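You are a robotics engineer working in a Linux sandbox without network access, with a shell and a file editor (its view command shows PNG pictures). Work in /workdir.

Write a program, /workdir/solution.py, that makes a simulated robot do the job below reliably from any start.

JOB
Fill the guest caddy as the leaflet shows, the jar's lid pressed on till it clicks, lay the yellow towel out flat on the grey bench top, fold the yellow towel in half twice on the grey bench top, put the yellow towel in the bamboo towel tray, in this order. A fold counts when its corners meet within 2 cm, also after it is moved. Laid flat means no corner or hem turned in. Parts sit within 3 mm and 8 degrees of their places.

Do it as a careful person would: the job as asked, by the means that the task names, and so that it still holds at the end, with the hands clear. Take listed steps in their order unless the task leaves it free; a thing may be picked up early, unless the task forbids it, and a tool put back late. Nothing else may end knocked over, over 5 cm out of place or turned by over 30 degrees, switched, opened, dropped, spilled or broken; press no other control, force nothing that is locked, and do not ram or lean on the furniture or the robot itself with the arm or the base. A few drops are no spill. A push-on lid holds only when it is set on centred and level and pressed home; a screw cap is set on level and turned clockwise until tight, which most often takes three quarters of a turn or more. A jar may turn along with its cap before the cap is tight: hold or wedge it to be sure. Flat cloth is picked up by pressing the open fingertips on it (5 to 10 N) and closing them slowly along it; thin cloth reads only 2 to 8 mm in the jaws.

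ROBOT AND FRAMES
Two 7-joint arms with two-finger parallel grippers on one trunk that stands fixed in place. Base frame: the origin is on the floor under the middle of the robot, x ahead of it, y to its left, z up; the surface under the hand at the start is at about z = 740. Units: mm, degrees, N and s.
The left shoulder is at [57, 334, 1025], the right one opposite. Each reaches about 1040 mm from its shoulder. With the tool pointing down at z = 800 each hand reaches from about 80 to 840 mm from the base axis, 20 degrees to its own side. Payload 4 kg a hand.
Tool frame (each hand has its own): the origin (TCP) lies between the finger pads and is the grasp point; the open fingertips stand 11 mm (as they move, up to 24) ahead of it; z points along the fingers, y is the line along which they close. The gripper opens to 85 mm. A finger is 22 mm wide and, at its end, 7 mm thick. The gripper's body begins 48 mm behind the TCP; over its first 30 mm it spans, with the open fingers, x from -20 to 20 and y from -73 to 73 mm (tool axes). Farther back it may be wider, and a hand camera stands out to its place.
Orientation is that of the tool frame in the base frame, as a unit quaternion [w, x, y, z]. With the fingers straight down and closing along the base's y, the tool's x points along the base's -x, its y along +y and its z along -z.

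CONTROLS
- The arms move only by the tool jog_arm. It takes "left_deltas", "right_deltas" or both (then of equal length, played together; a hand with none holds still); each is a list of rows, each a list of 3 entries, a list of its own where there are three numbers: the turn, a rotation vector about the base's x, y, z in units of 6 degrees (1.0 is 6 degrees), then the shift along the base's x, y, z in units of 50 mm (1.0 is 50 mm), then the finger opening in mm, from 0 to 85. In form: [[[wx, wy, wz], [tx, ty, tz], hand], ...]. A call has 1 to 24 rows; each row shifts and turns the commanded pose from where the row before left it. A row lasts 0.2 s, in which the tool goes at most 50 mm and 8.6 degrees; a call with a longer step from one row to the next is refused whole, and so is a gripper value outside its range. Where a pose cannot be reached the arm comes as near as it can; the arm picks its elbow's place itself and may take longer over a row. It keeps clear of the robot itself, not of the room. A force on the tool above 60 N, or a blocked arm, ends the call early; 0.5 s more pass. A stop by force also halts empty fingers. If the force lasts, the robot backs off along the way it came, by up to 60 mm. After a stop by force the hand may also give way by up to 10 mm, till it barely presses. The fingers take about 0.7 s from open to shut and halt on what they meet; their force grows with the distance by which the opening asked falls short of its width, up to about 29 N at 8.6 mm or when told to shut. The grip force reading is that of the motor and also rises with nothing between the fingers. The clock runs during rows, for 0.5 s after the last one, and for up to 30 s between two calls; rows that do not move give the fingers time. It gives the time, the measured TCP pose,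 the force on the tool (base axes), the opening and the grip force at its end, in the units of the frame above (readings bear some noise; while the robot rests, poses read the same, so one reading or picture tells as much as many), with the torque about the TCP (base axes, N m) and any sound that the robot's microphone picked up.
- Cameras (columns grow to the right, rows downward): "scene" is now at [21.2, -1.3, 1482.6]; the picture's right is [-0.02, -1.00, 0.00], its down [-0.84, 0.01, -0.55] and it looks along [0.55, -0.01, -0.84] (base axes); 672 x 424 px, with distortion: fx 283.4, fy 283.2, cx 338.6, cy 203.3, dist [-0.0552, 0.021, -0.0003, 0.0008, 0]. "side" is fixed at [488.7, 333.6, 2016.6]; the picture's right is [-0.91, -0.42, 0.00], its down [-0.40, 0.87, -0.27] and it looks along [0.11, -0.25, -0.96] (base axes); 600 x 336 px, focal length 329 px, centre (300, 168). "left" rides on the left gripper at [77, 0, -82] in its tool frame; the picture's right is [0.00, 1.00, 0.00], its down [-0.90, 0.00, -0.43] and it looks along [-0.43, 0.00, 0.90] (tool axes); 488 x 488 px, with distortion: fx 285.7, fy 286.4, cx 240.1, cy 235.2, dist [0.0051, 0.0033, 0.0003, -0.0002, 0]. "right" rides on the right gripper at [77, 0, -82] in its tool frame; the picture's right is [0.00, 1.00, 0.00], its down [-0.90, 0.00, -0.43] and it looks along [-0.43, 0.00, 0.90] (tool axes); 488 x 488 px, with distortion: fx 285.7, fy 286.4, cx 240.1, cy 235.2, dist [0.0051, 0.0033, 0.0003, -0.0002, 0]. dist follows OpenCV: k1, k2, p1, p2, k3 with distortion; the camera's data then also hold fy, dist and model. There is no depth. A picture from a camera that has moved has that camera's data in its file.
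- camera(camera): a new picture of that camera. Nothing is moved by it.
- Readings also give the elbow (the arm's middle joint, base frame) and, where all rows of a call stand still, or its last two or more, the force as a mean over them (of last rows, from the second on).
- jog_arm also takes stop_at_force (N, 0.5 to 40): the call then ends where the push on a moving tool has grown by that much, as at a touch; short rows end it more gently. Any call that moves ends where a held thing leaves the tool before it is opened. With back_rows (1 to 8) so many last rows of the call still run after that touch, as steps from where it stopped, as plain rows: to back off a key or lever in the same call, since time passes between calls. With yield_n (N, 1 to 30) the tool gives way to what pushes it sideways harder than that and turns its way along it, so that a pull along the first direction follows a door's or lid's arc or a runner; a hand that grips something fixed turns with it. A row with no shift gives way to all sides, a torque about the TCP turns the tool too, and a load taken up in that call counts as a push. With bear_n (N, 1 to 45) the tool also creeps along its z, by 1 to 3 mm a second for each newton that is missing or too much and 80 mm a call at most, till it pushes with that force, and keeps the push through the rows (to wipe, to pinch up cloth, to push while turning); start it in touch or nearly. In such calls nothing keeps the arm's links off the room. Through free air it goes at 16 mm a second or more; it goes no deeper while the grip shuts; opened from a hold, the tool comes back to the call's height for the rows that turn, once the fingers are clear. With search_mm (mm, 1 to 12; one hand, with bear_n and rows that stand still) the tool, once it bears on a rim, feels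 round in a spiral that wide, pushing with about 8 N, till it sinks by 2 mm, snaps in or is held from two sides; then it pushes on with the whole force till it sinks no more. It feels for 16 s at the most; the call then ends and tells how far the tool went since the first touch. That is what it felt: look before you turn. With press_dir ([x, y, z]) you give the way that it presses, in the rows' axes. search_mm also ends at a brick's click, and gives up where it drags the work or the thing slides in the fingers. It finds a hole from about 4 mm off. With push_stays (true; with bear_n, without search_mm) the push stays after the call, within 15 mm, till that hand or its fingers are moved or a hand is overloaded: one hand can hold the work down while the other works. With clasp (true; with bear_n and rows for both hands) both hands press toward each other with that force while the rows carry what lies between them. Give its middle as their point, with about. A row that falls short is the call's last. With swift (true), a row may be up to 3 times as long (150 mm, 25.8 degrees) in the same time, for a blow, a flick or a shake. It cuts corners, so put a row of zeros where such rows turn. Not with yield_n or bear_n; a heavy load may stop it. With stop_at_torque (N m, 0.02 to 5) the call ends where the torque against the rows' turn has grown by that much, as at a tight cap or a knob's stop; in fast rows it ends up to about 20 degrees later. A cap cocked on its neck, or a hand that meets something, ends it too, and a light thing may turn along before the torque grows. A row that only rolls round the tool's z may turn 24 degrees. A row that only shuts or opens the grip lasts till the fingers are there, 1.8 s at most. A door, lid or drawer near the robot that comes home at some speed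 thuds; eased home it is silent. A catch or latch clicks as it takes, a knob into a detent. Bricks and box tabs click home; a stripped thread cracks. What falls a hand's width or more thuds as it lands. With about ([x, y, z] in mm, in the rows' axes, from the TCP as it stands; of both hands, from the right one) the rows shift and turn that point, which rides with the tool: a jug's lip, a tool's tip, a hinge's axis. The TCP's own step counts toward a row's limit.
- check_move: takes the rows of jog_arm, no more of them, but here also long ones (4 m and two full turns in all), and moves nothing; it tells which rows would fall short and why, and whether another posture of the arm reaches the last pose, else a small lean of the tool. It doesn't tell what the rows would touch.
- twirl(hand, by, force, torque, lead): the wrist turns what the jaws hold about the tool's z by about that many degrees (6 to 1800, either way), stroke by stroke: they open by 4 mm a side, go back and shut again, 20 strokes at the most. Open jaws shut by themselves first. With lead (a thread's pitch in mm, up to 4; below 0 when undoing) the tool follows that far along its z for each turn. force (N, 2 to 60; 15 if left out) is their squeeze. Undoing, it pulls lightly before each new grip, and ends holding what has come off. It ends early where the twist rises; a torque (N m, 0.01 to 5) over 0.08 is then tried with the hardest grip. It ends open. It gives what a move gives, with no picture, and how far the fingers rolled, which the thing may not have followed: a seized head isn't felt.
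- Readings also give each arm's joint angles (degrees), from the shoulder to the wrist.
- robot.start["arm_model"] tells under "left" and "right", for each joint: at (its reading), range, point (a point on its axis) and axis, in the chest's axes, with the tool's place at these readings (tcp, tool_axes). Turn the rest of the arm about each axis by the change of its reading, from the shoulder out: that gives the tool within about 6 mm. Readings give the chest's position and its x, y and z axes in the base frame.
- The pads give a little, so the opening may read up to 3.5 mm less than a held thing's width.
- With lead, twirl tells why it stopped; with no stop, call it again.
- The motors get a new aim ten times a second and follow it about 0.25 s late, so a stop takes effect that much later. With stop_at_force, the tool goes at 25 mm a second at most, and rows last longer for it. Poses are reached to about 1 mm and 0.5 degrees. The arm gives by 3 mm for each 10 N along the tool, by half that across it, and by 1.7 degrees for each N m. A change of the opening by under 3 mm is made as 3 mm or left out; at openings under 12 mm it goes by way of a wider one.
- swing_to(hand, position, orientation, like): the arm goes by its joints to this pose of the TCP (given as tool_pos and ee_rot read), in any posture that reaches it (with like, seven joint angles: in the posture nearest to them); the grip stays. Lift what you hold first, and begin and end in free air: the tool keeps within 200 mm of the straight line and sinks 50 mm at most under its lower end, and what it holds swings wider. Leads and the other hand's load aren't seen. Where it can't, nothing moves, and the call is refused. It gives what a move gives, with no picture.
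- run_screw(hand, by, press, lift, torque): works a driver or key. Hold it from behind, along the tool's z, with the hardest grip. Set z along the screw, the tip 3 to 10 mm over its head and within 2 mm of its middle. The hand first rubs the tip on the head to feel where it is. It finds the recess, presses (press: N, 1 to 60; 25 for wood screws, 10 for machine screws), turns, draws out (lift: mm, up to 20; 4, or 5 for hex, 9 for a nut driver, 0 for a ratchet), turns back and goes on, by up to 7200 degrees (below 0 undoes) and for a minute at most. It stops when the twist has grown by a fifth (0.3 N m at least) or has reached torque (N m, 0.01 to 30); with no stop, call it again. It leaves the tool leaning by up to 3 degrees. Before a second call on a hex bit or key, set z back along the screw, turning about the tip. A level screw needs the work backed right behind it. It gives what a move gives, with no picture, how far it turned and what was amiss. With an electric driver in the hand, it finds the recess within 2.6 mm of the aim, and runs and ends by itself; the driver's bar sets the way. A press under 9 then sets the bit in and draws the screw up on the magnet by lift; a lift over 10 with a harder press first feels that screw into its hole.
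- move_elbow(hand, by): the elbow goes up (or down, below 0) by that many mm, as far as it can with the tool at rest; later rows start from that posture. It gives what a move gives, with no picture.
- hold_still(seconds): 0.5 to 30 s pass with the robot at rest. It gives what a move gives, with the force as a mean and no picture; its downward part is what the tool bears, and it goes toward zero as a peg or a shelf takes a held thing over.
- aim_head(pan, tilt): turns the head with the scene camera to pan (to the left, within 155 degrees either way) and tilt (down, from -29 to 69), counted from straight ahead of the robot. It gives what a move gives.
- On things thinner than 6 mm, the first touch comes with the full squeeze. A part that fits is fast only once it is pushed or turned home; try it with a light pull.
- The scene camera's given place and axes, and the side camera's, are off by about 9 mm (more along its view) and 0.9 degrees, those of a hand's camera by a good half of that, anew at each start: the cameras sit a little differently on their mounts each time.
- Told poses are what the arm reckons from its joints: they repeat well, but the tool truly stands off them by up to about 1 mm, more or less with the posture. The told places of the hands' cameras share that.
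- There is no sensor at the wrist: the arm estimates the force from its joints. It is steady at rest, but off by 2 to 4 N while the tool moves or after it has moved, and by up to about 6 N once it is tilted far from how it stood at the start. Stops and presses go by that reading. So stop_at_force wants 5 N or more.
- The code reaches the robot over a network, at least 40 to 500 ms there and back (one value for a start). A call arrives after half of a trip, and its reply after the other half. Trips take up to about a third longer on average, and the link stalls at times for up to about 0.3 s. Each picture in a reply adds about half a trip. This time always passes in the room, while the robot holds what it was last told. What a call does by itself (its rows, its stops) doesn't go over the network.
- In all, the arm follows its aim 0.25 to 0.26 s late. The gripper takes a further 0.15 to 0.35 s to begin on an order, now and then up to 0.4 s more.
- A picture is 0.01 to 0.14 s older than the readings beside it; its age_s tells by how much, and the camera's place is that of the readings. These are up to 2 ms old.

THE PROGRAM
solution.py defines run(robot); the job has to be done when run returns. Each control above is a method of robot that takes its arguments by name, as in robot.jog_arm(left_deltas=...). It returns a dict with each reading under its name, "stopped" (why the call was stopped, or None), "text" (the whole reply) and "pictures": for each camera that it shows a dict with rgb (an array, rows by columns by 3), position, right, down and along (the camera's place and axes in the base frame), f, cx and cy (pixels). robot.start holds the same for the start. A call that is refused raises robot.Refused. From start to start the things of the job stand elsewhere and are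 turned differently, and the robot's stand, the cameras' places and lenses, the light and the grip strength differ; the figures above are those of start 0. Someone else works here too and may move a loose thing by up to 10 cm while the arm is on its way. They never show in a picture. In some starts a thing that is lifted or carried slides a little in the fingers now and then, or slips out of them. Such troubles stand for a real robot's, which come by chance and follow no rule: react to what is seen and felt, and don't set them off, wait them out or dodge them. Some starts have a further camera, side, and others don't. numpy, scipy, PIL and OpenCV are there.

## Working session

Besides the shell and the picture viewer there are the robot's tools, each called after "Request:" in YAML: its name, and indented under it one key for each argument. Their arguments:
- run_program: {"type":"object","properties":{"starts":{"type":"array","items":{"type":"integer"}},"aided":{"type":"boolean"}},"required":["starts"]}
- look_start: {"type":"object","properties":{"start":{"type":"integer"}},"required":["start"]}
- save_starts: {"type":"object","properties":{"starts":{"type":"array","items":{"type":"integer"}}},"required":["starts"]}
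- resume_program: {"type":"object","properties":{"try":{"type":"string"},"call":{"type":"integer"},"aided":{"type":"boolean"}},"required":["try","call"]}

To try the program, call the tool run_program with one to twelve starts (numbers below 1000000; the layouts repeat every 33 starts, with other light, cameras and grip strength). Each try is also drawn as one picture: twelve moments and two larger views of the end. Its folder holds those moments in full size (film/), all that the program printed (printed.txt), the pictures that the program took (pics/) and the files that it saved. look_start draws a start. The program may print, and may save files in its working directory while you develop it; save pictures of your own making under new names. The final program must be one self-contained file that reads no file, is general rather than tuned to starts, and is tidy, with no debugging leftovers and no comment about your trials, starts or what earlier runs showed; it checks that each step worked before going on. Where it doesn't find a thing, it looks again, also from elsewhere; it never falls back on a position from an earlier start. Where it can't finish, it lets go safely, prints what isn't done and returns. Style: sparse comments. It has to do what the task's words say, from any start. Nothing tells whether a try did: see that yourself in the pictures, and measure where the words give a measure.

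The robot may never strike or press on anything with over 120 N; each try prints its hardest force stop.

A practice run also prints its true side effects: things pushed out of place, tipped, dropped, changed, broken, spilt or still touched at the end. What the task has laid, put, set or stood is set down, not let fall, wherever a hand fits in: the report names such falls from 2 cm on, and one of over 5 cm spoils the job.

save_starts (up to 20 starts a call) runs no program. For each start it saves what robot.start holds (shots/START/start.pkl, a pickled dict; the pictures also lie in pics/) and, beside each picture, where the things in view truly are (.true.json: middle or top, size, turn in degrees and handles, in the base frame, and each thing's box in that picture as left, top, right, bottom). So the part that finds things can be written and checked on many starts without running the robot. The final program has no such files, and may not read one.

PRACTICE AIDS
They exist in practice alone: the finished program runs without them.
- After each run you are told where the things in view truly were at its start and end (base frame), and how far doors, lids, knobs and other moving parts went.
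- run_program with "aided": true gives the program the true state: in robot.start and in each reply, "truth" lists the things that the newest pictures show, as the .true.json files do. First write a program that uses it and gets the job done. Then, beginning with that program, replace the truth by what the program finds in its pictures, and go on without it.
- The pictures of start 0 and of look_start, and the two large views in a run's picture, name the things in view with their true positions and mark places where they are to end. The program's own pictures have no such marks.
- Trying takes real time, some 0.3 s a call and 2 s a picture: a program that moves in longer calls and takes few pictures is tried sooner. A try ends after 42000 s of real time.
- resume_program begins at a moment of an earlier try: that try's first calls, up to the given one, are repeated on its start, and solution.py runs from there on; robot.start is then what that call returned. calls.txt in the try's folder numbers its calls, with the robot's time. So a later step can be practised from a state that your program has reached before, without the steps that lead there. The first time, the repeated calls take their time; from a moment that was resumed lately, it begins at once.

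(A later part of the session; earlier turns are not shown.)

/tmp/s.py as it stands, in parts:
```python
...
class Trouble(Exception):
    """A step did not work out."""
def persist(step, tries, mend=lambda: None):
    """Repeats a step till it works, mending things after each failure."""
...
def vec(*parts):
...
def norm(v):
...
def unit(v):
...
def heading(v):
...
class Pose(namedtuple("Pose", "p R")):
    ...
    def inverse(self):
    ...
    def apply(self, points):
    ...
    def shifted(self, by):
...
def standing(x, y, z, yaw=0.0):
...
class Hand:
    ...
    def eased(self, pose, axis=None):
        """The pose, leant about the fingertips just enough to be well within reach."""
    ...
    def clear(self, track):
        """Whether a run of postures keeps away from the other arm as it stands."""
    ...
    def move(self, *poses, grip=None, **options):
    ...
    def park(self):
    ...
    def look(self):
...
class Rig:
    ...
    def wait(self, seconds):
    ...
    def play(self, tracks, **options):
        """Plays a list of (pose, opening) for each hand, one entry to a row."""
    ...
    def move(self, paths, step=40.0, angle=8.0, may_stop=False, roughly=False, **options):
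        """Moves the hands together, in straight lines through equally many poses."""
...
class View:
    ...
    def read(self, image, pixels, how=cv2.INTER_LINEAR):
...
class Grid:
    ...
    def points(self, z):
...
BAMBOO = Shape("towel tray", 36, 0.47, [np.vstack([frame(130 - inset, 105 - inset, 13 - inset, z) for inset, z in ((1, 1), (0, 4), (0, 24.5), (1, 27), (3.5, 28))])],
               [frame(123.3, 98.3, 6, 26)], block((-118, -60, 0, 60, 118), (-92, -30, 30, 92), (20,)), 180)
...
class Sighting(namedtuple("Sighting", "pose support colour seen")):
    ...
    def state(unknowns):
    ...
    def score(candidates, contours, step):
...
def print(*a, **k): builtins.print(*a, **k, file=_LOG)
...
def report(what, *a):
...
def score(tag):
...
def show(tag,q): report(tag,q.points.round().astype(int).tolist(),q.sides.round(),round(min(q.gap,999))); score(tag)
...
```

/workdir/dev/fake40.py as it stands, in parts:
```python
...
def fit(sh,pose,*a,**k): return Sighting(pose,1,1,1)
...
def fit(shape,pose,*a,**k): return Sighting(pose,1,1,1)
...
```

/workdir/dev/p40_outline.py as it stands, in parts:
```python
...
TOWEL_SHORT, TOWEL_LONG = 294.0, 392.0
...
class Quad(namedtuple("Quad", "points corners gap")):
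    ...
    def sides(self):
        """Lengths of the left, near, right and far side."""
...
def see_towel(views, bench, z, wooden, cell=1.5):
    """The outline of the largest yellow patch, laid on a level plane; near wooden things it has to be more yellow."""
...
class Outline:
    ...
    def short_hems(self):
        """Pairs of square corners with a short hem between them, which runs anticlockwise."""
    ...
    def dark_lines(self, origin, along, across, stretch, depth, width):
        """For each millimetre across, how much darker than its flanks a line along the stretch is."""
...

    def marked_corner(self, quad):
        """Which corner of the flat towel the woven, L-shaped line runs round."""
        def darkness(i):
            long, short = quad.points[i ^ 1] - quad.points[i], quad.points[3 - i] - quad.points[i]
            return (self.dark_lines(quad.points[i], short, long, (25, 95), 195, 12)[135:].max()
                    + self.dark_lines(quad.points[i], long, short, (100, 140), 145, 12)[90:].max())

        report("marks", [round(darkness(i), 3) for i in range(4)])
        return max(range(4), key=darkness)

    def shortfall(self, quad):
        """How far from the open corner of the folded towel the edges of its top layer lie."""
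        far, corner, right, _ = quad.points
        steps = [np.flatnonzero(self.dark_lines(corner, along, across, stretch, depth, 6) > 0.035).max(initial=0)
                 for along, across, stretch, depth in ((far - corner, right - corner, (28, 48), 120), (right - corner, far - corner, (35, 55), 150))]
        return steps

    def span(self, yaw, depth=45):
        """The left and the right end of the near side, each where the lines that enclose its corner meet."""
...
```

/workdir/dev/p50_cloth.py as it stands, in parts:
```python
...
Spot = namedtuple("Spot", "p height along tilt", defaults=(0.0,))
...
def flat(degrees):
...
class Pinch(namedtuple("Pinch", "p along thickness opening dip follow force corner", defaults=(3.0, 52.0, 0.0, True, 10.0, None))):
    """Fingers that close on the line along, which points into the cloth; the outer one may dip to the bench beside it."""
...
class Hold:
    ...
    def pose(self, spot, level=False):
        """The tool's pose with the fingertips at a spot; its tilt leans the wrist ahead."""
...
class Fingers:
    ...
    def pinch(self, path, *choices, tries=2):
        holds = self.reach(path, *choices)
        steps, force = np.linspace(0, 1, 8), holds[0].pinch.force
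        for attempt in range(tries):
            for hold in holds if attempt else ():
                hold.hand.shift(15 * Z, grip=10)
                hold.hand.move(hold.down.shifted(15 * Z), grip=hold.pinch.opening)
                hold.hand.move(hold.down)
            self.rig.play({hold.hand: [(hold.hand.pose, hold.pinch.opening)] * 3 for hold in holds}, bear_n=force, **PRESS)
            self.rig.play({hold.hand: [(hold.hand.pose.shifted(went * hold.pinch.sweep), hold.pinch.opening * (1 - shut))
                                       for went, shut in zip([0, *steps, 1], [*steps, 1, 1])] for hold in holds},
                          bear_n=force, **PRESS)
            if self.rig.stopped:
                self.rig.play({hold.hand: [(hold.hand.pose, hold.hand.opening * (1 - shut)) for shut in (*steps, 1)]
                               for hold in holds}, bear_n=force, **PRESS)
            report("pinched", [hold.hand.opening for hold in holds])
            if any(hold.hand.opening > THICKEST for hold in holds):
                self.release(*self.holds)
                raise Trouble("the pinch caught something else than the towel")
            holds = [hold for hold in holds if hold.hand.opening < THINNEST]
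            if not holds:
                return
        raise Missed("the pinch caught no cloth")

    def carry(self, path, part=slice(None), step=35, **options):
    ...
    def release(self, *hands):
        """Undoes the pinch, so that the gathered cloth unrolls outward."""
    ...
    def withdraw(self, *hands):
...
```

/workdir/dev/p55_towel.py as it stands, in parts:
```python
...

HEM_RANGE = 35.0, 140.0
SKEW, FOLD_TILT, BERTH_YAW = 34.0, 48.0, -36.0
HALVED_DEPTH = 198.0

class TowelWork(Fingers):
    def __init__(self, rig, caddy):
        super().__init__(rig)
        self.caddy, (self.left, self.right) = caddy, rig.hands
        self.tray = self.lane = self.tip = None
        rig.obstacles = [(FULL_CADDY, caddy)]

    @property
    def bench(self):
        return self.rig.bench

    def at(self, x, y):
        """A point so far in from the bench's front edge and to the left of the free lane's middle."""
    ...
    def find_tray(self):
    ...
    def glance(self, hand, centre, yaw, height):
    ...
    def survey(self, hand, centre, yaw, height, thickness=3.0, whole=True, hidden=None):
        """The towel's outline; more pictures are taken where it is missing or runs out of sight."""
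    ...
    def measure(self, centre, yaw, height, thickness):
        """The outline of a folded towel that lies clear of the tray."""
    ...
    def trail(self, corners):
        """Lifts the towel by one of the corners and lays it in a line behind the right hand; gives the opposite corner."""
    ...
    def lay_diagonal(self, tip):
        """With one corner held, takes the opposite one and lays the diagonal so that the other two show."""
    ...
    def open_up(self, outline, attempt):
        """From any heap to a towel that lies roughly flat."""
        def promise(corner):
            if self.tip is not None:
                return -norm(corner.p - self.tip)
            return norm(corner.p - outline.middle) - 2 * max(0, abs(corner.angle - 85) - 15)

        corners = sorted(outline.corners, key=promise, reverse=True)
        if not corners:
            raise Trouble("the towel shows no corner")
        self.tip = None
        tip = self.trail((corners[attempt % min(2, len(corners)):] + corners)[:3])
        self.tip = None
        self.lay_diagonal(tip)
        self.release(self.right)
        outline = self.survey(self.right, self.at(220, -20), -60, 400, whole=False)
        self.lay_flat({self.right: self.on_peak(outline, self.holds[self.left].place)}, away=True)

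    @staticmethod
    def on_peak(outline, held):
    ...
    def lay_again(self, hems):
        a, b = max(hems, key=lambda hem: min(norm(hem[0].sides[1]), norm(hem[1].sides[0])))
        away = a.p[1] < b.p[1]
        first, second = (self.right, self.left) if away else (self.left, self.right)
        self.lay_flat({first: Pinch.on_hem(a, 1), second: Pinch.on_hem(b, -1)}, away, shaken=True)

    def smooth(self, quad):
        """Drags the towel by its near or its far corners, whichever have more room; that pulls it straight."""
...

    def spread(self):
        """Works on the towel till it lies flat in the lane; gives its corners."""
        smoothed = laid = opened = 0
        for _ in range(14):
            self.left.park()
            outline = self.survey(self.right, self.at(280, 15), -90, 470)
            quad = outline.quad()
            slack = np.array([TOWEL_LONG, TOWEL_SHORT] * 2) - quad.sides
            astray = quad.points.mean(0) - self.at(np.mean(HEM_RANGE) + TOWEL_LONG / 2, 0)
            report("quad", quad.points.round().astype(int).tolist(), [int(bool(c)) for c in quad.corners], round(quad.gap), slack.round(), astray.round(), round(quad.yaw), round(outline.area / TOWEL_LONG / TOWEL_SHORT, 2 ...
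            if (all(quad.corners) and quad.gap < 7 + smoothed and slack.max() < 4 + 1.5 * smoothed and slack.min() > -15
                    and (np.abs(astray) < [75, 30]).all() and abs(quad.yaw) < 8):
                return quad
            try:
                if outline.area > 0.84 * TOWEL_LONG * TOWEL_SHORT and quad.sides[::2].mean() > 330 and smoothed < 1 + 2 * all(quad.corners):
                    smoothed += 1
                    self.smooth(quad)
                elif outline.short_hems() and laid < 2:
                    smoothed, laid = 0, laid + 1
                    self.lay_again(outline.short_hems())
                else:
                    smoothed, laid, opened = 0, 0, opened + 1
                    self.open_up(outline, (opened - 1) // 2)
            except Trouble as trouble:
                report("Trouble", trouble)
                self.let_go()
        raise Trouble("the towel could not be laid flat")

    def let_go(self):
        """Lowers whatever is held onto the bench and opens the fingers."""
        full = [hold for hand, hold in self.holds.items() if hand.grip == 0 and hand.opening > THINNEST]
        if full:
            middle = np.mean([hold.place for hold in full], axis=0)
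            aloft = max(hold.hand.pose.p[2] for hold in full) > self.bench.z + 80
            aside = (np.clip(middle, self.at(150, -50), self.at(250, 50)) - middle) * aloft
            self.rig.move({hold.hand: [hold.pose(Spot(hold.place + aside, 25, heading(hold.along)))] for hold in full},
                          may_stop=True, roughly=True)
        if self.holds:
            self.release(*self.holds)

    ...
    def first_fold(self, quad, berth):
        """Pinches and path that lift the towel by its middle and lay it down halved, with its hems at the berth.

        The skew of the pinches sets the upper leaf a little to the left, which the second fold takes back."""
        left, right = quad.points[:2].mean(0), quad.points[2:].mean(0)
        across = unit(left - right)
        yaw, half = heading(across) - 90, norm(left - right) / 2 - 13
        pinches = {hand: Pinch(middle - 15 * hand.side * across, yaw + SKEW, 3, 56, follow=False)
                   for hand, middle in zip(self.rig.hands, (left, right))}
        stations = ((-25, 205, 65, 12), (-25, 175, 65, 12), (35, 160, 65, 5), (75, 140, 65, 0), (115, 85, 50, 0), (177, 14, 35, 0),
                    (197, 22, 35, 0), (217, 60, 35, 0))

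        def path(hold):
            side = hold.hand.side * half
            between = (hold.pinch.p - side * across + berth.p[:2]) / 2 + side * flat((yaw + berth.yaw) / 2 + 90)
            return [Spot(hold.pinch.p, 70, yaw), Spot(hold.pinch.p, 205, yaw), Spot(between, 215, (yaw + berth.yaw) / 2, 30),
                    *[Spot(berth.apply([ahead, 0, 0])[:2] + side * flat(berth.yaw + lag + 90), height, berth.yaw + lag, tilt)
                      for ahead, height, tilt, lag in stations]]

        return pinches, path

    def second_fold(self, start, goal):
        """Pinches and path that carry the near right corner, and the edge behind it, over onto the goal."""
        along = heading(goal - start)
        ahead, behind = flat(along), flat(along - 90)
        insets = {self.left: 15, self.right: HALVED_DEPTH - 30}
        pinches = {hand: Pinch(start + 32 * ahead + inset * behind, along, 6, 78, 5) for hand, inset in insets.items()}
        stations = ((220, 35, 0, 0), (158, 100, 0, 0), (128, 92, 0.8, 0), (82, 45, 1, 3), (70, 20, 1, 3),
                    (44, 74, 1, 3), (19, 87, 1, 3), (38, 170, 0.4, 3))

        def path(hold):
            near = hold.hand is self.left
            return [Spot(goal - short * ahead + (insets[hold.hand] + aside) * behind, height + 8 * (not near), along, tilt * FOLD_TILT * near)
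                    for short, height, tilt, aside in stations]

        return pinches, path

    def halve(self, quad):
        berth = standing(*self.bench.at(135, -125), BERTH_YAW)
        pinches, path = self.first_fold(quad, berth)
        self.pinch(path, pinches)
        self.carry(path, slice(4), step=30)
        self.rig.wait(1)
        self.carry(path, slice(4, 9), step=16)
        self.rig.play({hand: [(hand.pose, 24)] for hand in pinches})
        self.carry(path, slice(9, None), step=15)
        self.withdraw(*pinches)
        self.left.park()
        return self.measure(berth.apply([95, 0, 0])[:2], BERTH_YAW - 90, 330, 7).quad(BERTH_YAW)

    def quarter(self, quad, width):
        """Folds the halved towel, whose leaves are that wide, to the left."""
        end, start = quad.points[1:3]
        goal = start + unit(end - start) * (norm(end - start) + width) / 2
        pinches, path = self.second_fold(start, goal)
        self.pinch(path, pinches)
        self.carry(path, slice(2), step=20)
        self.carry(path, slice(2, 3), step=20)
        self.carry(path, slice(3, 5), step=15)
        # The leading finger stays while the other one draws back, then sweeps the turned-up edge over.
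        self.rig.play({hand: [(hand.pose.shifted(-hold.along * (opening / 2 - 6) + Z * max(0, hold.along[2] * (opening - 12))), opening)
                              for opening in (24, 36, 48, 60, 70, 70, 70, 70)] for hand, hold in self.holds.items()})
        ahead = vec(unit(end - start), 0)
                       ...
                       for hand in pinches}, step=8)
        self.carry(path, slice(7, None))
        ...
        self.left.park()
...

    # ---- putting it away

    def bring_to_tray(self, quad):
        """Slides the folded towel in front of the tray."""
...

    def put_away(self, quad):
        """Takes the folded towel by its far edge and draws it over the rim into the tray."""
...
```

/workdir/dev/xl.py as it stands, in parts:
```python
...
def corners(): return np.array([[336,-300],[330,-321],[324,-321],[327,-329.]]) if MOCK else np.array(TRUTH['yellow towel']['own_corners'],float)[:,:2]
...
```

```bash
cd /workdir; grep -h 'not where\|again\|does not keep' runs/0[0-6]*/log.txt | cut -c1-160 | sort | uniq -c | sort -rn | head -20; python3 - <<'E'
import glob,re,numpy as np
for d in sorted(glob.glob('runs/0[3-6]*_start*')):
    try: L=open(d+'/log.txt').read().split('\n')
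    except: continue
    # towel truth between cameras with no cloth contact between
    prev=None; touched=False
    for l in L:
        if 'bear_n' in l or 'stop_at' in l: touched=True
        m=re.match(r"#(\d+) camera \w+ \('(\[\[.*?\]\])'",l)
        if m:
            c=np.array(eval(m[2]),float)
            if prev is not None and not touched and np.abs(c-prev).mean()>6: print(d,m[1],(c-prev).mean(0).round())
            prev=c; touched=False
    t=re.findall(r'> tray towel tray (\[.*?\])',"\n".join(L))
    if len(t)>1:
        p=[np.array(x.strip('[]').split(),float) for x in t]
        if np.ptp(p,axis=0).max()>12: print(d,'tray',t)
E
```

```text
     11 stopped in row 2 (left hand): it sank and bears again, or is held from two sides; the commanded pose is now the measured one
      6   > Trouble the green bottle is not where it was
      1 Trouble the caddy is not where it was
      1 GAVE UP the green bottle is not where it was
      1 #89 jog_a t=142.1 w=357 {'bear_n': 10, 'search_mm': 4, 'press_dir': [0, 0, -1]} l [553.6 176.6 790.9] j[  7  46 -16  91  16  45  22] F[-0.7 -0.8 -1.2] o47.9 sto
      1 #72 jog_a t=130.3 w=319 {'bear_n': 10, 'search_mm': 4, 'press_dir': [0, 0, -1]} l [627.7 206.2 807.7] j[ 9 51 -6 74  5 57  0] F[0.5 1.1 1.8] o27.5 stopped in ro
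      1 #313 jog_a t=637.8 w=1984 {'bear_n': 8, 'search_mm': 4, 'press_dir': [0, 0, -1]} l [593.5 193.7 781.8] j[  8  45 -15  98  35  30 124] F[-0.5 -1.7 -2.4] o4.1 sto
      1 #183 jog_a t=346.6 w=1216 {'bear_n': 10, 'search_mm': 4, 'press_dir': [0, 0, -1]} l [632.3  83.5 780.1] j[ 39  58  32  69 -29  58 -30] F[-0.7 -1.   2. ] o4.0 st
      1 #174 jog_a t=316.1 w=1027 {'bear_n': 10, 'search_mm': 4, 'press_dir': [0, 0, -1]} l [646.   54.3 780.9] j[ 32  60  16  58 -15  63 -23] F[ 1.3 -0.5  0.7] o4.1 st
      1 #162 jog_a t=240.1 w=850 {'bear_n': 10, 'search_mm': 4, 'press_dir': [0, 0, -1]} l [611.4 -18.  780.5] j[28 61 -9 56  8 63 62] F[-0.3  1.6  3.3] o4.0 stopped in
      1 #160 jog_a t=263.1 w=869 {'bear_n': 10, 'search_mm': 4, 'press_dir': [0, 0, -1]} l [513.9 209.2 779.1] j[  3  44 -19 100  21  39  60] F[-1.1 -0.2  0.4] o4.0 sto
      1 #160 jog_a t=256.1 w=910 {'bear_n': 10, 'search_mm': 4, 'press_dir': [0, 0, -1]} l [613.3 249.6 779.7] j[-14  59 -44  80  44  59 158] F[ 0.3 -0.2 -1.5] o4.0 sto
      1 #142 jog_a t=221.0 w=729 {'bear_n': 25, 'search_mm': 4, 'press_dir': [0, 0, -1]} l [620.5 139.6 817.7] j[ 15  54 -15  66  20  67  44] F[-0.6  0.3  0.7] o47.2 st
      1 #139 jog_a t=211.0 w=632 {'bear_n': 25, 'search_mm': 4, 'press_dir': [0, 0, -1]} l [502.8 277.7 820. ] j[-11  41 -34 103  39  50  65] F[-1.   1.1  0.6] o47.3 st
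      1 #126 jog_a t=250.8 w=787 {'bear_n': 10, 'search_mm': 4, 'press_dir': [0, 0, -1]} l [530.6 164.8 816.8] j[  3  44 -28  93  27  50  40] F[-0.9 -0.4  0.7] o49.5 st
      1 #110 jog_a t=199.2 w=541 {'bear_n': 10, 'search_mm': 4, 'press_dir': [0, 0, -1]} l [491.4 161.5 787.8] j[ 11  41 -15 102  16  39  91] F[ 0.9 -0.2  2.9] o48.0 st
      1   > caddy again caddy [790.6  17.  751.5] yaw -133.8 q 0.57 0.39 0.30 err [179.6 -99.   -1.5] tilt 0 |
      1   > caddy again caddy [615.  117.3 751.5] yaw -175.9 q 0.52 0.59 0.57 err [ 4.   1.3 -1.5] tilt 0 |
      1   > caddy again caddy [604.4 128.3 752.6] yaw -4.6 q 0.66 0.73 0.27 err [ 0.4 -3.7 -0.4] tilt 0 |
      1   > caddy again caddy [582.7 161.8 752.4] yaw 163.2 q 0.85 0.79 0.74 err [-1.3 -0.2 -0.6] tilt 0 |
runs/030_start11 11 [ -5. -39.  -4.]
runs/030_start11 24 [110. 112. 192.]
runs/030_start11 28 [ 146. -262. -159.]
runs/030_start11 30 [  1.   2. -22.]
runs/030_start11 32 [-29. -21.  -9.]
runs/031_start11 9 [  0. -88.  16.]
runs/031_start11 14 [ -8. -20. -10.]
runs/032_start13 56 [-196.   14. -173.]
runs/032_start13 69 [ 212.    2. -213.]
runs/032_start13 86 [-223.   -3. -209.]
runs/032_start13 102 [ 222.    2. -206.]
runs/032_start13 127 [-36.   0.  -3.]
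runs/032_start13 144 [ -2. -38. -41.]
runs/032_start13 158 [ 96. -99. 196.]
runs/032_start13 163 [ 183. -214. -185.]
runs/032_start13 166 [-32.  24. -23.]
runs/032_start14 39 [-174.   -6. -164.]
runs/032_start14 52 [ 243.   -4. -234.]
runs/032_start14 78 [-188.    2. -157.]
runs/032_start14 128 [-166.  -22. -159.]
runs/032_start14 141 [ 244.    4. -216.]
runs/032_start14 155 [-222.   -3. -210.]
runs/032_start14 171 [ 232.    0. -208.]
runs/032_start14 185 [-32.  -1.  -2.]
runs/032_start14 202 [ -4. -42. -42.]
runs/032_start14 216 [ 95. -95. 195.]
runs/032_start14 221 [ 139. -230. -186.]
runs/032_start14 224 [-28.  20. -11.]
runs/032_start16 38 [-184.    2. -170.]
runs/032_start16 52 [ 250.    0. -236.]
runs/032_start16 67 [ 240.   -2. -231.]
runs/032_start16 81 [-236.   -2. -212.]
runs/032_start16 106 [-176.   -5. -159.]
runs/032_start16 156 [-231.   20. -194.]
runs/032_start16 189 [-198.   12. -157.]
runs/032_start16 202 [ 214.    8. -220.]
runs/032_start16 227 [-219.   29. -169.]
runs/032_start16 240 [ 239.   12. -232.]
runs/032_start16 254 [-214.   -2. -209.]
runs/032_start16 277 [ 247.   -2. -216.]
runs/032_start16 302 [-177.   -1. -156.]
runs/032_start17 38 [-188.   -5. -176.]
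runs/032_start17 51 [ 250.    7. -235.]
runs/032_start17 65 [ 218.    1. -209.]
runs/032_start17 84 [-212.    0. -212.]
runs/032_start17 112 [-15.   2.   1.]
runs/032_start17 132 [-16. -42. -51.]
runs/032_start17 149 [ 103. -104.  182.]
runs/032_start17 154 [ 168. -199. -168.]
runs/032_start17 157 [-17.  14. -16.]
runs/032_start2 39 [-178.   -4. -158.]
runs/032_start2 54 [ 213.   -0. -218.]
runs/032_start2 68 [-28.  -3.  -6.]
runs/032_start2 85 [  2. -34. -46.]
runs/032_start2 99 [  76. -109.  191.]
runs/032_start2 104 [ 154. -213. -182.]
runs/032_start2 107 [-24.  10. -16.]
runs/032_start20 40 [-179.   -3. -160.]
runs/032_start20 54 [ 225.    1. -231.]
runs/032_start20 68 [-208.    0. -212.]
runs/032_start20 82 [ 220.   -2. -216.]
runs/032_start20 107 [-192.   -6. -150.]
runs/032_start20 120 [ 218.    2. -212.]
runs/032_start20 142 [-39.  -1.   0.]
runs/032_start20 159 [ -4. -29. -57.]
runs/032_start20 173 [  91. -139.  128.]
runs/032_start20 178 [ 251. -180. -113.]
runs/032_start20 181 [-18.   3.  -2.]
runs/032_start24 60 [-197.   -0. -159.]
runs/032_start24 73 [ 227.    3. -215.]
runs/032_start24 101 [-44.   0.  -6.]
runs/032_start24 118 [ -1. -42. -49.]
runs/032_start24 134 [ 112. -123.  191.]
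runs/032_start24 139 [ 196. -184. -182.]
runs/032_start24 142 [-21.  15. -16.]
runs/032_start25 42 [-187.   -4. -155.]
runs/032_start25 56 [ 250.   -8. -231.]
runs/032_start25 71 [-276.   -4. -261.]
runs/032_start25 90 [-237.   -6. -227.]
runs/032_start25 115 [-200.    0. -157.]
runs/032_start25 148 [-207.    7. -168.]
runs/032_start25 161 [ 328.  -10. -304.]
runs/032_start25 187 [-178.   -9. -160.]
runs/032_start25 200 [ 202.    4. -222.]
runs/032_start25 214 [-225.   -2. -214.]
runs/032_start25 239 [ 238.   -0. -211.]
runs/032_start25 264 [-173.   -0. -158.]
runs/032_start25 289 [ -8. -11.  -2.]
runs/032_start30 83 [ -6. -10.  -1.]
runs/032_start30 194 [-195.    0. -144.]
runs/032_start30 207 [ 205.    3. -212.]
runs/032_start31 38 [-164.   -8. -155.]
runs/032_start31 51 [ 230.    2. -212.]
runs/032_start31 92 [-20. -32. -44.]
runs/032_start31 106 [  62. -132.   55.]
runs/032_start31 111 [ 231. -208.  -54.]
runs/032_start32 45 [-165.   -2. -152.]
runs/033_start11 10 [  2.  -1. -40.]
runs/033_start11 12 [23.  2.  3.]
runs/033_start11 30 [  0.  10. -46.]
runs/033_start11 32 [-0. 18. -4.]
runs/035_start11 17 [203.   8.   0.]
runs/035_start11 20 [76. -0.  0.]
runs/036_start11 15 [45. -4.  8.]
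runs/036_start11 17 [42. -2. -0.]
runs/036_start11 19 [30.  0. -1.]
runs/037_start11 11 [40.  0.  0.]
runs/037_start11 30 [ -2. -97.  14.]
runs/037_start11 34 [ 1. 16. -5.]
runs/038_start11 12 [  -1. -117.   44.]
runs/038_start11 14 [  0.  29. -42.]
runs/038_start11 16 [ 1. 64.  0.]
runs/039_start11 9 [ -3. -13.  -6.]
runs/040_start11 12 [ -1. -78.  84.]
runs/040_start11 14 [  2.  19. -42.]
runs/040_start11 16 [  0. -24. -32.]
runs/040_start11 18 [ 3. 17.  1.]
runs/040_start11 20 [ -6. -48.  -8.]
runs/041_start11 29 [ -1. -14.  -4.]
runs/042_start11 10 [   9. -106.  123.]
runs/042_start11 12 [  0.  37. -34.]
runs/042_start11 14 [  0.  21. -48.]
runs/042_start11 16 [  8. -26. -30.]
runs/042_start11 18 [10. -3.  9.]
runs/042_start11 20 [ -3. -31. -18.]
runs/043_start11 10 [   4. -110.  126.]
runs/043_start11 12 [  0.  38. -36.]
runs/043_start11 14 [  0.  20. -47.]
runs/043_start11 16 [  5. -27. -33.]
runs/043_start11 20 [ -2. -37. -11.]
runs/044_start11 9 [-214.   -9.   39.]
runs/044_start11 12 [ 64.   1. -41.]
runs/044_start11 19 [29.  4.  0.]
runs/044_start11 31 [ -1. -68.  43.]
runs/044_start11 33 [  2. -32. -34.]
runs/044_start11 35 [14.  2.  6.]
runs/044_start11 37 [ -0. -25. -14.]
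runs/045_start11 11 [ -1.   1. -34.]
runs/045_start11 14 [-16.   1.  33.]
runs/045_start11 16 [ 34.   0. -30.]
runs/045_start11 19 [26.  2. 30.]
runs/045_start11 21 [ -4.  -3. -34.]
runs/045_start11 24 [-63.  -3.  35.]
runs/045_start11 26 [ 47.   0. -32.]
runs/045_start11 29 [-28.   4.  31.]
runs/045_start11 31 [  0.  -2. -33.]
runs/045_start11 34 [ 3.  1. 32.]
runs/045_start11 36 [  8.  -2. -31.]
runs/045_start11 39 [-18.   1.  32.]
runs/045_start11 41 [  3.  -2. -34.]
runs/046_start11 10 [ 36.   1. -22.]
runs/046_start11 25 [ -1. -67.  41.]
runs/046_start11 27 [  1. -32. -35.]
runs/046_start11 29 [ 6. -1. 12.]
runs/046_start11 31 [-14. -16. -26.]
runs/047_start67 143 [ 38.  58. -38.]
runs/047_start69 150 [ 41.  56. -38.]
runs/047_start71 175 [ 44.  64. -41.]
runs/047_start80 101 [ 38.  57. -35.]
runs/047_start82 134 [ 48.  62. -40.]
runs/047_start83 157 [ 48.  62. -46.]
runs/047_start87 104 [ 36.  55. -35.]
runs/047_start90 120 [ 25.  41. -32.]
runs/047_start94 106 [ 39.  54. -40.]
runs/047_start96 142 [ 42.  58. -39.]
runs/049_start132 tray ['[ 623.3 -449.2  754. ]', '[ 637.6 -449.4  754. ]', '[ 629.4 -455.3  754. ]']
runs/049_start137 tray ['[ 637.6 -449.9  754. ]', '[ 623.4 -437.7  754. ]', '[ 629.3 -455.7  754. ]']
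runs/049_start144 tray ['[ 622.7 -500.1  754. ]', '[ 637.5 -500.5  754. ]', '[ 628.7 -505.9  754. ]']
runs/049_start148 tray ['[ 690.8 -550.8  754. ]', '[ 685.7 -557.4  754. ]', '[ 678.4 -550.1  754. ]']
runs/049_start156 tray ['[ 638.5 -400.2  754. ]', '[ 624.5 -400.   754. ]']
runs/050_start11 16 [-44.  35. -10.]
runs/050_start11 19 [-26.  20. -50.]
runs/050_start11 42 [-14. -20.   0.]
runs/050_start11 45 [ -5.  -9. -14.]
runs/051_start11 14 [-39.  34. -58.]
runs/052_start11 14 [-52.   2. -49.]
runs/052_start11 16 [-18.  -2. -12.]
runs/052_start11 37 [-36.  -7. -25.]
runs/052_start11 39 [-12.  14.  -5.]
runs/052_start11 41 [-10.  10.  -9.]
runs/053_start11 13 [-33.   4. -36.]
runs/054_start166 92 [ 42.  -6. -49.]
runs/054_start166 107 [-11.  13.  -2.]
runs/054_start166 116 [10. -9.  2.]
runs/054_start166 119 [-14.  12.  -2.]
runs/054_start166 128 [ 14. -10.   2.]
runs/054_start166 131 [-4. 11. -2.]
runs/054_start166 143 [-6. 11. -2.]
runs/054_start166 152 [  5. -10.   2.]
runs/054_start166 155 [-8. 10.  0.]
runs/054_start166 164 [ 6. -8.  2.]
runs/054_start166 167 [-17.  14.  -2.]
runs/054_start166 176 [ 16. -14.   2.]
runs/054_start166 179 [-14. -10.  -2.]
runs/054_start166 188 [12.  5.  2.]
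runs/054_start166 191 [-10.  12.  -2.]
runs/054_start167 89 [ 30.  -6. -32.]
runs/054_start167 107 [11. -8.  0.]
runs/054_start167 119 [12. 27. -0.]
runs/054_start167 125 [ -4. -48.   2.]
runs/054_start167 131 [-2. 25.  0.]
runs/054_start167 137 [ 5. -6. -3.]
runs/054_start167 155 [ 1. 17. -1.]
runs/054_start167 161 [ -6. -29.   1.]
runs/054_start167 167 [-6. 17. -1.]
runs/054_start170 102 [ 48. -10. -49.]
runs/054_start170 117 [-10.  14.  -1.]
runs/054_start170 126 [ 10. -11.   2.]
runs/054_start170 129 [-12.  13.  -2.]
runs/054_start170 138 [ 11. -11.   2.]
runs/054_start170 153 [-5. 10. -1.]
runs/054_start170 162 [  4. -11.   2.]
runs/054_start170 165 [-7. 11. -0.]
runs/054_start170 174 [  5. -10.   1.]
runs/054_start170 177 [-10.  13.  -1.]
runs/054_start170 186 [ 10. -14.   2.]
runs/054_start170 189 [-12.  -8.  -0.]
runs/054_start170 201 [-7. 12. -1.]
runs/054_start176 92 [ 55.  -9. -49.]
runs/054_start176 107 [-7. 12. -2.]
runs/054_start176 116 [ 6. -9.  2.]
runs/054_start176 119 [-14.  13.  -2.]
runs/054_start176 128 [15. -9.  1.]
runs/054_start176 131 [-5. 11. -1.]
runs/054_start176 140 [  8. -10.   2.]
runs/054_start176 143 [-6. 10. -2.]
runs/054_start176 155 [-5. 10.  1.]
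runs/054_start176 164 [ 7. -9.  1.]
runs/054_start176 167 [-18.  15.  -1.]
runs/054_start176 176 [ 22. -15.   2.]
runs/054_start176 179 [-13. -10.  -2.]
runs/054_start176 188 [11.  5.  0.]
runs/054_start176 191 [-6. 13. -1.]
runs/054_start179 97 [ 26.  -5. -26.]
runs/054_start179 133 [ 8. 26.  0.]
runs/054_start179 139 [ -7. -43.   0.]
runs/054_start179 145 [ 6. 20.  2.]
runs/054_start179 151 [ 1. -0. -2.]
runs/054_start179 157 [-8.  9.  1.]
runs/054_start179 169 [ 0. 20. -0.]
runs/054_start179 175 [ -5. -33.  -0.]
runs/054_start179 181 [-6. 17.  0.]
runs/054_start181 89 [ 28.  -8. -36.]
runs/054_start181 113 [21. 32.  1.]
runs/054_start181 119 [-11. -50.   0.]
runs/054_start181 125 [ 9. 22. -1.]
runs/054_start181 131 [-2.  6.  0.]
runs/054_start181 137 [10. -6.  1.]
runs/054_start181 143 [-16.  -6.  -0.]
runs/054_start181 149 [ 5. 22.  0.]
runs/054_start181 155 [ -7. -31.  -1.]
runs/054_start181 161 [-11.  20.  -1.]
runs/054_start182 88 [ 33.  -4. -33.]
runs/054_start182 94 [-12.  -8.   1.]
runs/054_start182 106 [ 7. 32. -1.]
runs/054_start182 112 [ -9. -51.   0.]
runs/054_start182 118 [18. 25.  5.]
runs/054_start182 124 [-13.   1.  -6.]
runs/054_start182 136 [-16.  -4.  -2.]
runs/054_start182 142 [13. 18.  1.]
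runs/054_start182 148 [-12. -29.  -1.]
runs/054_start182 154 [-12.  20.   0.]
runs/054_start182 160 [16. -5.  1.]
runs/054_start182 166 [-14.   1.  -1.]
runs/054_start186 90 [ 34.  -6. -32.]
runs/054_start186 102 [-3.  6.  1.]
runs/054_start186 114 [-10. -10.   0.]
runs/054_start186 120 [ 8. 23. -0.]
runs/054_start186 126 [ -7. -34.   0.]
runs/054_start186 132 [-9. 22.  0.]
runs/054_start186 138 [14. -4.  0.]
runs/054_start186 144 [-14.  -0.  -2.]
runs/054_start186 162 [17. 35.  0.]
runs/054_start186 168 [ -6. -50.   0.]
runs/054_start186 174 [-2. 26.  0.]
runs/054_start193 92 [ 41.  -5. -33.]
runs/054_start193 122 [ 6. 32. -1.]
runs/054_start193 128 [-10. -48.   0.]
runs/054_start193 134 [ 6. 23.  2.]
runs/054_start193 140 [ 1. -2.  2.]
runs/054_start193 146 [ 3.  1. -2.]
runs/054_start193 158 [14. 16. -0.]
runs/054_start193 164 [-10. -26.   0.]
runs/054_start193 170 [-16.  16.  -0.]
runs/054_start197 93 [ 44.  -7. -49.]
runs/054_start197 108 [-13.  15.  -2.]
runs/054_start197 117 [ 11. -10.   2.]
runs/054_start197 120 [-13.  12.  -2.]
runs/054_start197 129 [12. -8.  2.]
runs/054_start197 132 [-4. 11. -2.]
runs/054_start197 144 [-6. 11. -2.]
runs/054_start197 156 [-6. 12.  2.]
runs/054_start197 165 [ 12. -10.   2.]
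runs/054_start197 168 [-19.  16.  -1.]
runs/054_start197 177 [ 18. -12.   3.]
runs/054_start197 180 [-11.  -8.  -2.]
runs/054_start197 192 [-11.  14.  -2.]
runs/055_start11 12 [-2.  7. 14.]
runs/055_start11 18 [ 4. -8.  5.]
runs/055_start11 21 [  3.  -5. -17.]
runs/056_start11 12 [ 5. 12. 11.]
runs/057_start11 12 [-0.  8.  8.]
runs/058_start11 12 [10. 10.  9.]
runs/059_start11 12 [12.  2. -1.]
runs/059_start11 15 [-5. -2.  2.]
runs/059_start11 18 [ 2. -4. -2.]
runs/060_start11 12 [12.  2. -2.]
runs/060_start11 15 [-6. -1. -0.]
runs/062_start205 tray ['[ 637.  -450.6  754. ]', '[ 622.6 -450.5  754. ]', '[ 631.  -456.4  754. ]']
runs/062_start222 tray ['[ 630.1 -399.6  754. ]', '[ 623.9 -399.5  754. ]', '[ 636.3 -404.5  754. ]', '[ 630.4 -401.8  754. ]', '[ 630.1 -404.8  754. ]']
runs/062_start230 62 [-19. -19.   0.]
runs/064_start198 4 [ 19.  23. -36.]
runs/064_start198 10 [-10. -10.  -4.]
runs/065_start198 6 [  1.  16. -26.]
runs/066_start198 6 [ 36.  42. -15.]
runs/067_start198 6 [ 23.  31. -16.]
```

```bash
cd /workdir/dev; python3 - <<'E'
s=open('p40_outline.py').read()
s=s.replace('''        steps = [np.flatnonzero(self.dark_lines(corner, along, across, stretch, depth, 6) > 0.035).max(initial=0)
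                 for along, across, stretch, depth in ((far - corner, right - corner, (28, 48), 120), (right - corner, far - corner, (35, 55), 150))]
        return steps
''','''        lines = (self.dark_lines(corner, far - corner, right - corner, (28, 48), 120, 6),
                 self.dark_lines(corner, right - corner, far - corner, (35, 55), 150, 6))
        return norm([np.flatnonzero(darkness > 0.035).max(initial=0) for darkness in lines])
''')
s=s.replace('''"""How far from the open corner of the folded towel the edges of its top layer lie."""''','''"""How far the top layer of the folded towel stops short of the near left corner."""''')
s=s.replace('''    def marked_corner(self, quad):
        """Which corner of the flat towel the woven, L-shaped line runs round."""''','''    def face_down(self, quad):
        """Whether the woven L runs round the near left or far right corner; that way up, the weave skews the first fold wrongly."""''')
s=s.replace('''        report("marks", [round(darkness(i), 3) for i in range(4)])
        return max(range(4), key=darkness)
''','''        report("marks", [round(darkness(i), 3) for i in range(4)])
        return max(map(darkness, (1, 3))) > max(map(darkness, (0, 2))) + 0.015
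''')
open('p40_outline.py','w').write(s)

s=open('p50_cloth.py').read()
s=s.replace('''            if self.rig.stopped:
                self.rig.play(''','''            if self.rig.stopped or max(hold.hand.opening for hold in holds) > 17:
                self.rig.play(''')
open('p50_cloth.py','w').write(s)

s=open('p55_towel.py').read()
s=s.replace("SKEW, FOLD_TILT, BERTH_YAW = 34.0, 48.0, -36.0\nHALVED_DEPTH = 198.0","SKEW, BERTH_YAW = 39.0, -36.0\nHALVED_DEPTH, SHORTFALL = 198.0, 24.0")
s=s.replace("((-25, 205, 65, 12), (-25, 175, 65, 12), (35, 160, 65, 5),","((-25, 205, 65, 14), (-25, 175, 65, 14), (35, 160, 65, 6),")
s=s.replace('''        self.tip = None
        tip = self.trail((corners[attempt % min(2, len(corners)):] + corners)[:3])
        self.tip = None
        self.lay_diagonal(tip)
        self.release(self.right)
''','''        first, self.tip = attempt % 2 * (self.tip is None), None
        tip = self.trail((corners[first:] + corners)[:3])
        self.tip = None
        self.lay_diagonal(tip)
        self.release(self.right)
''')
s=s.replace('''self.holds[self.left].place)}, away=True)
''','''self.holds[self.left].place)}, away=True)
        self.tip = self.at(100, -TOWEL_SHORT / 2)
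''')
s=s.replace('''        away = a.p[1] < b.p[1]
''','''        away, self.tip = a.p[1] < b.p[1], None
''')
a=s.index("    def spread(self):"); b=s.index("    def let_go(self):")
s=s[:a]+'''    def spread(self):
        """Works on the towel till it lies flat and face up in the lane; gives its corners."""
        smoothed = laid = opened = 0
        while self.rig.state["time_s"] < PATIENCE:
            self.left.park()
            outline = self.survey(self.right, self.at(280, 15), -90, 470)
            quad = outline.quad()
            slack = np.array([TOWEL_LONG, TOWEL_SHORT] * 2) - quad.sides
            astray = quad.points.mean(0) - self.at(np.mean(HEM_RANGE) + TOWEL_LONG / 2, 0)
            report("quad", quad.points.round().astype(int).tolist(), [int(bool(c)) for c in quad.corners], round(min(quad.gap, 999)), slack.round(), astray.round(), round(quad.yaw), round(outline.area / TOWEL_LONG / TOWEL_SHORT, 2))
            nearly = outline.area > 0.84 * TOWEL_LONG * TOWEL_SHORT and quad.sides[::2].mean() > 330
            face_down = nearly and outline.face_down(quad)
            if face_down:
                self.tip = quad.points[1]
            elif (all(quad.corners) and quad.gap < 7 + smoothed and slack.max() < 4 + 1.5 * smoothed and slack.min() > -15
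                  and (np.abs(astray) < [75, 30]).all() and abs(quad.yaw) < 8):
                self.tip = None
                return quad
            try:
                if nearly and not face_down and smoothed < 1 + 2 * all(quad.corners):
                    smoothed += 1
                    self.smooth(quad)
                elif outline.short_hems() and not face_down and laid < 2:
                    smoothed, laid = 0, laid + 1
                    self.lay_again(outline.short_hems())
                else:
                    smoothed, laid, opened = 0, 0, opened + 1
                    self.open_up(outline, (opened - 1) // 2)
            except Trouble as trouble:
                report("Trouble", trouble)
                self.let_go()
        raise Trouble("the towel could not be laid flat")

'''+s[b:]
a=s.index("    def second_fold(self"); b=s.index("    # ---- putting it away")
s=s[:a]+'''    def second_fold(self, start, goal):
        """Pinches and path that carry the near right corner, and the edge behind it, over onto the goal."""
        along = heading(goal - start)
        ahead, behind = flat(along), flat(along - 90)
        manners = {self.left: (15, 0, 48), self.right: (HALVED_DEPTH - 30, 8, 35)}
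        pinches = {hand: Pinch(start + 32 * ahead + inset * behind, along, 6, 78, 5) for hand, (inset, _, _) in manners.items()}
        stations = (220, 35, 0, 0), (158, 100, 0, 0), (128, 92, 0.8, 0), (82, 45, 1, -3), (70, 20, 1, -3), (38, 170, 0.4, -3)

        def path(hold):
            inset, higher, lean = manners[hold.hand]
            return [Spot(goal - short * ahead + (inset + aside) * behind, height + higher, along, tilt * lean)
                    for short, height, tilt, aside in stations]

        return pinches, path

    def halve(self, quad):
        """Makes the first fold; gives the left and the right end of the hems."""
        berth = standing(*self.bench.at(135, -125), BERTH_YAW)
        pinches, path = self.first_fold(quad, berth)
        self.pinch(path, pinches)
        self.carry(path, slice(4), step=30)
        self.rig.wait(1)
        self.carry(path, slice(4, 9), step=16)
        self.rig.play({hand: [(hand.pose, 24)] for hand in pinches})
        self.carry(path, slice(9, None), step=15)
        self.withdraw(*pinches)
        self.left.park()
        outline = self.measure(berth.apply([95, 0, 0])[:2], BERTH_YAW - 90, 330, 7)
        halved = outline.quad(BERTH_YAW)
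        end, start = outline.span(halved.yaw)
        show("fold1", halved)
        report("span", end, start, round(norm(end - start), 1), quad.sides[1::2])
        if np.abs(halved.sides[::2] - HALVED_DEPTH - 4).max() > 22 or abs(norm(end - start) - quad.sides[1::2].mean()) > 28:
            raise Trouble("the first fold went wrong")
        return end, start

    def left_edge(self, end, ahead):
        """The hems' left end, which creeps while the other is lifted, from the camera right above it."""
        outline = see_towel([self.left.look()], self.bench, self.bench.z + 7, [])
        rim = outline.rim[~outline.blind & (np.linalg.norm(outline.rim - end, axis=1) < 50)] if outline else ()
        return end + ahead * (((rim - end) @ ahead).max() if len(rim) > 30 else -6)

    def quarter(self, end, start):
        """Makes the second fold; gives the corners of the folded towel."""
        ahead = unit(end - start)
        pinches, path = self.second_fold(start, end - 6 * ahead)
        self.pinch(path, pinches)
        self.carry(path, slice(2), step=20)
        self.carry(path, slice(2, 3), step=20)
        self.carry(path, slice(3, 4), step=15)
        goal = self.left_edge(end, ahead)
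        report("edge", goal, round((goal - end) @ ahead, 1))
        _, path = self.second_fold(start, goal)
        self.carry(path, slice(4, 5), step=10)
        # The leading finger stays while the other one draws back, then sweeps the turned-up edge over.
        self.rig.play({hand: [(hand.pose, 16)] for hand in pinches})
        self.rig.play({hand: [(hand.pose.shifted(-hold.along * (opening - 16) / 2), opening) for opening in (24, 36, 48, 60, 70, 70, 70)]
                       for hand, hold in self.holds.items()})
        self.rig.move({hand: [hand.eased(hand.pose.shifted(vec(run * ahead, rise))) for run, rise in ((45, 32), (70, 45))]
                       for hand in pinches}, step=8)
        self.carry(path, slice(5, None))
        self.holds.clear()
        self.left.park()
        yaw = heading(ahead) - 90
        outline = self.measure(goal - 60 * ahead + 85 * flat(yaw), yaw - 50, 230, 12)
        folded = outline.quad(yaw)
        show("fold2", folded)
        report("shortfall", round(outline.shortfall(folded)))
        if np.abs(folded.sides - [HALVED_DEPTH + 5, TOWEL_SHORT / 2] * 2).max() > 35 or outline.shortfall(folded) > SHORTFALL:
            raise Trouble("the second fold went wrong")
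        return folded

    def fold(self):
        quad = self.spread()
        score("flat")
        return self.quarter(*self.halve(quad))

'''+s[b:]
a=s.index("    def put_away(self")
s=s[:a]+'''    def put_away(self, quad, over_rim):
        """Takes the folded towel by its far edge and draws it over the rim into the tray."""
        edge, back = quad.points[::3].mean(0), quad.yaw + 180
        stations = ((-170, 100), (-97, 115), (-42, 112), (3, 78), (42, 48), (60, 30))[2 * over_rim:]

        def path(_):
            return [Spot(edge + 50 * flat(back), 48 + 30 * over_rim, back),
                    *[Spot(self.tray.apply([x, 0, 0])[:2], height, self.tray.yaw + 180) for x, height in stations]]

        self.pinch(path, {self.right: Pinch(edge + 25 * flat(back), back, 12 + 14 * over_rim, 66, 11)})
        self.carry(path, slice(3), step=15)
        self.carry(path, slice(3, None), step=12)
        self.release(self.right)

    def beyond_rim(self, outline):
        """How far outside the tray each point of an outline lies."""
        local = self.tray.inverse().apply(np.c_[outline.rim, np.full(len(outline.rim), self.bench.z)])[:, :2]
        report("in tray", local.min(0), local.max(0))
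        return (np.abs(local) - BAMBOO.size[:2]).max(1)

    def stow(self, quad):
        over_rim = False
        self.find_tray()
        for _ in range(4):
            try:
                if not over_rim:
                    quad = self.bring_to_tray(quad)
                    show("slid", quad)
                self.put_away(quad, over_rim)
            except Trouble as trouble:
                report("Trouble", trouble)
                self.let_go()
            sighting = fit(BAMBOO, self.tray, [self.glance(self.right, self.tray.p[:2], -40, 300)], [10, 10, 0, 0, 0, 4],
                           (16, 12, 9, 6, 4, 3, 2, 1.5))
            report("tray", BAMBOO, sighting)
            if sighting.support > 0.5:
                self.tray = sighting.pose
            outline = self.survey(self.right, self.tray.p[:2], -40, 300, 26)
            beyond = self.beyond_rim(outline)
            score("tray")
            if beyond.max() < 8:
                return
            quad, over_rim = outline.quad(self.tray.yaw), beyond.min() < 0
        raise Trouble("the towel is not all in the tray")

    def finish(self):
        persist(self.prepare, 2)
        self.stow(persist(self.fold, 4, self.let_go))
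'''
s=s.replace("HEM_RANGE = 35.0, 140.0","PATIENCE = 1300.0\nHEM_RANGE = 35.0, 140.0")
open('p55_towel.py','w').write(s)
E
cat fake40.py; sed -n 1,60p mock.py
```

```text
def _true(sh):
    t=TRUTH[NAMES[sh.name]]; return standing(*t['centre'][:2],t['foot_top_z'][0],t['yaw'] if sh.period else 0)
LYING={int(k):v for k,v in [a.split(':') for a in os.environ.get('LY','').split()]}
def search(sh,views,rest,centre=None,*a,**k):
    if centre is not None and sh is not CADDY: return Sighting(rest.shifted(centre*[1,1,0]),1,1,1)
    if sh.size[2]>40 and os.environ.get('LY2'):
        r=np.random.default_rng(START+int(sh.hue)); b=RIG[0].bench
        return Sighting(standing(*b.at(r.uniform(120,260),r.uniform(150,480))[:2],0,r.uniform(0,360))@Pose(vec(-sh.size[2]/2,0,740+sh.size[0]),turn(Y,90)),1,1,1) if sh.name==os.environ['LY2'] else Sighting(_true(sh),1,1,1)
    return Sighting(_true(sh),1,1,1)
def fit(sh,pose,*a,**k): return Sighting(pose,1,1,1)
def find_bench(*v):
    b=TRUTH['grey bench top']['top']; return Bench(b[0]-390,b[1]+570,740.)
_sg=Hand.set_grip
def _set(h,o):
    _sg(h,o)
    if o==0: h.rig.state['left_opening']=W[0]
Hand.set_grip=_set
CaddyWork.holding=lambda s,g: True
CaddyWork.clicked=lambda s: s.hand.pose.p[2]<830 or getattr(s,'_c',0) 
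_pl=CaddyWork.press_lid
def _pl2(s): s._c=0; CaddyWork.clicked=lambda s: True; _pl(s)
CaddyWork.press_lid=_pl2
_plan=CaddyWork.choose; W=[0]
def _p(s,part):
    t=_plan(s,part); W[0]=t.grip.width; return t
CaddyWork.choose=_p
SHOW_TOWEL=False
_n=[0]; B=[]
def _poly(pts):
    pts=np.array(pts,float); rim=np.vstack([np.linspace(a,b,200)[:-1] for a,b in zip(pts,np.roll(pts,-1,0))]); return Outline(rim,np.zeros(len(rim)))
_s8=search
def search(shape,views,*a,**k): return Sighting(standing(*views[0].hand.rig.bench.at(420,-440)),1,1,1) if shape is BAMBOO else _s8(shape,views,*a,**k)
def fit(shape,pose,*a,**k): return Sighting(pose,1,1,1)
def _survey(w,hand,centre,yaw,height,thickness=3,whole=True,hidden=None):
    w.glance(hand,centre,yaw,height); i=_n[0]; _n[0]+=1; at=w.at
    rect=lambda x0,x1,y0,y1:_poly([at(x1,y1),at(x0,y1),at(x0,y0),at(x1,y0)])
    if i==0:
        c=vec(TRUTH['yellow towel']['own_corners'][2][:2]); return _poly([c,c+100*flat(15),c+[220,120],c+[150,200],c+[60,190],c+100*flat(105)])
    if i==1:
        A=w.holds[w.right].place; h=heading(centre-A); t=A+455*flat(h); return _poly([A,t+110*flat(h-135),t,t+110*flat(h+135)])
    if i==2: return _poly([at(70,235),at(70,-255),at(305,235-176)])
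    if i==3: return rect(110,490,-147,147)
    if i==4: return rect(35,415,-147,147) 
    if i==5: return _poly([at(532,110),at(495,147),at(140,147),at(140,-147),at(532,-147)])
    if i==6: return rect(35,427,-147,147) if START%2 else rect(140,532,-147,147)
    P=standing(*w.bench.at(135,-125),BERTH_YAW); rr=lambda x0,x1,y0,y1:_poly(P.apply([(x1,y1,0),(x0,y1,0),(x0,y0,0),(x1,y0,0)])[:,:2])
    if i==7: return rr(0,200,-153,153)
    if i==8: return rr(0,205,-10,150)
    x,y=w.tray.apply([-270*(i==9),0,0])[:2]-at(0,0)
    return rect(x-102,x+102,y-80,y+80)
TowelWork.survey=_survey
import pickle,json,glob,sys,time
class Mock:
    class Refused(Exception): pass
    def __init__(s,i,ns):
        s.ns=ns; s.start=pickle.load(open(f'/workdir/shots/{i}/start.pkl','rb')); T={}
        for f in glob.glob(f'/workdir/shots/{i}/pics/*.true.json'):
            for t in json.load(open(f))['things']: T[t['name']]=t
        s.start['truth']=list(T.values()); np=ns['np']
        s.st={k:v for k,v in s.start.items() if k not in('arm_model','pictures')}
        s.ch={h:ns['Chain'](s.start['arm_model'][h],np.array(s.start['chest position'])) for h in('left','right')}
        s.q={h:np.array(s.start['arm_model'][h]['at']) for h in s.ch}
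    def rep(s):
        for h in s.ch:
            p=s.ch[h].forward(s.q[h])[0]; x,y,z,w=s.ns['Rotation'].from_matrix(p.R).as_quat()
            s.st.update({h+'_tool_pos':list(p.p),h+'_ee_rot':[w,x,y,z],h+'_joint angles':list(s.q[h])})
        s.st['text']=''; return dict(s.st,pictures={})
    def jog_arm(s,**k):
        np=s.ns['np']
        for h in s.ch:
            rows=k.get(h+'_deltas')
            if not rows: continue
            assert len(rows)<=24
            p=s.ch[h].forward(s.q[h])[0]; worst=99
            for w,t,g in rows:
                k3=3 if k.get('swift') else 1; assert np.linalg.norm(w)*6<=8.6*k3 and np.linalg.norm(t)<=1.0001*k3
                p=s.ns['Pose'](p.p+50*np.array(t),s.ns['turn'](w,6)@p.R)
                s.q[h],e=s.ch[h].settle(s.q[h],p,10); worst=min(worst,s.ch[h].margin(s.q[h]) if e<3 else -99)
            if worst<3: print('   !!!!! LIMIT',h,worst)
            s.st[h+'_opening']=max(g,3.5)
        gap=s.ns['apart'](*[s.ch[h].body(s.q[h]) for h in s.ch])
        if gap<25: print('   !!!!! ARMS',round(gap))
        return s.rep()
    def swing_to(s,hand,position,orientation,like):
        s.q[hand]=s.ns['np'].array(like); return s.rep()
    def hold_still(s,seconds): return s.rep()
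    def camera(s,camera): return {'pictures':{camera:s.start['pictures'][camera]},'stopped':None,'text':''}
if __name__=='__main__':
    ns={}; exec(compile(open(sys.argv[2] if len(sys.argv)>2 else '/workdir/solution.py').read(),'solution.py','exec'),ns)
    t=time.time(); ns['run'](Mock(int(sys.argv[1]),ns)); print(time.time()-t)
```

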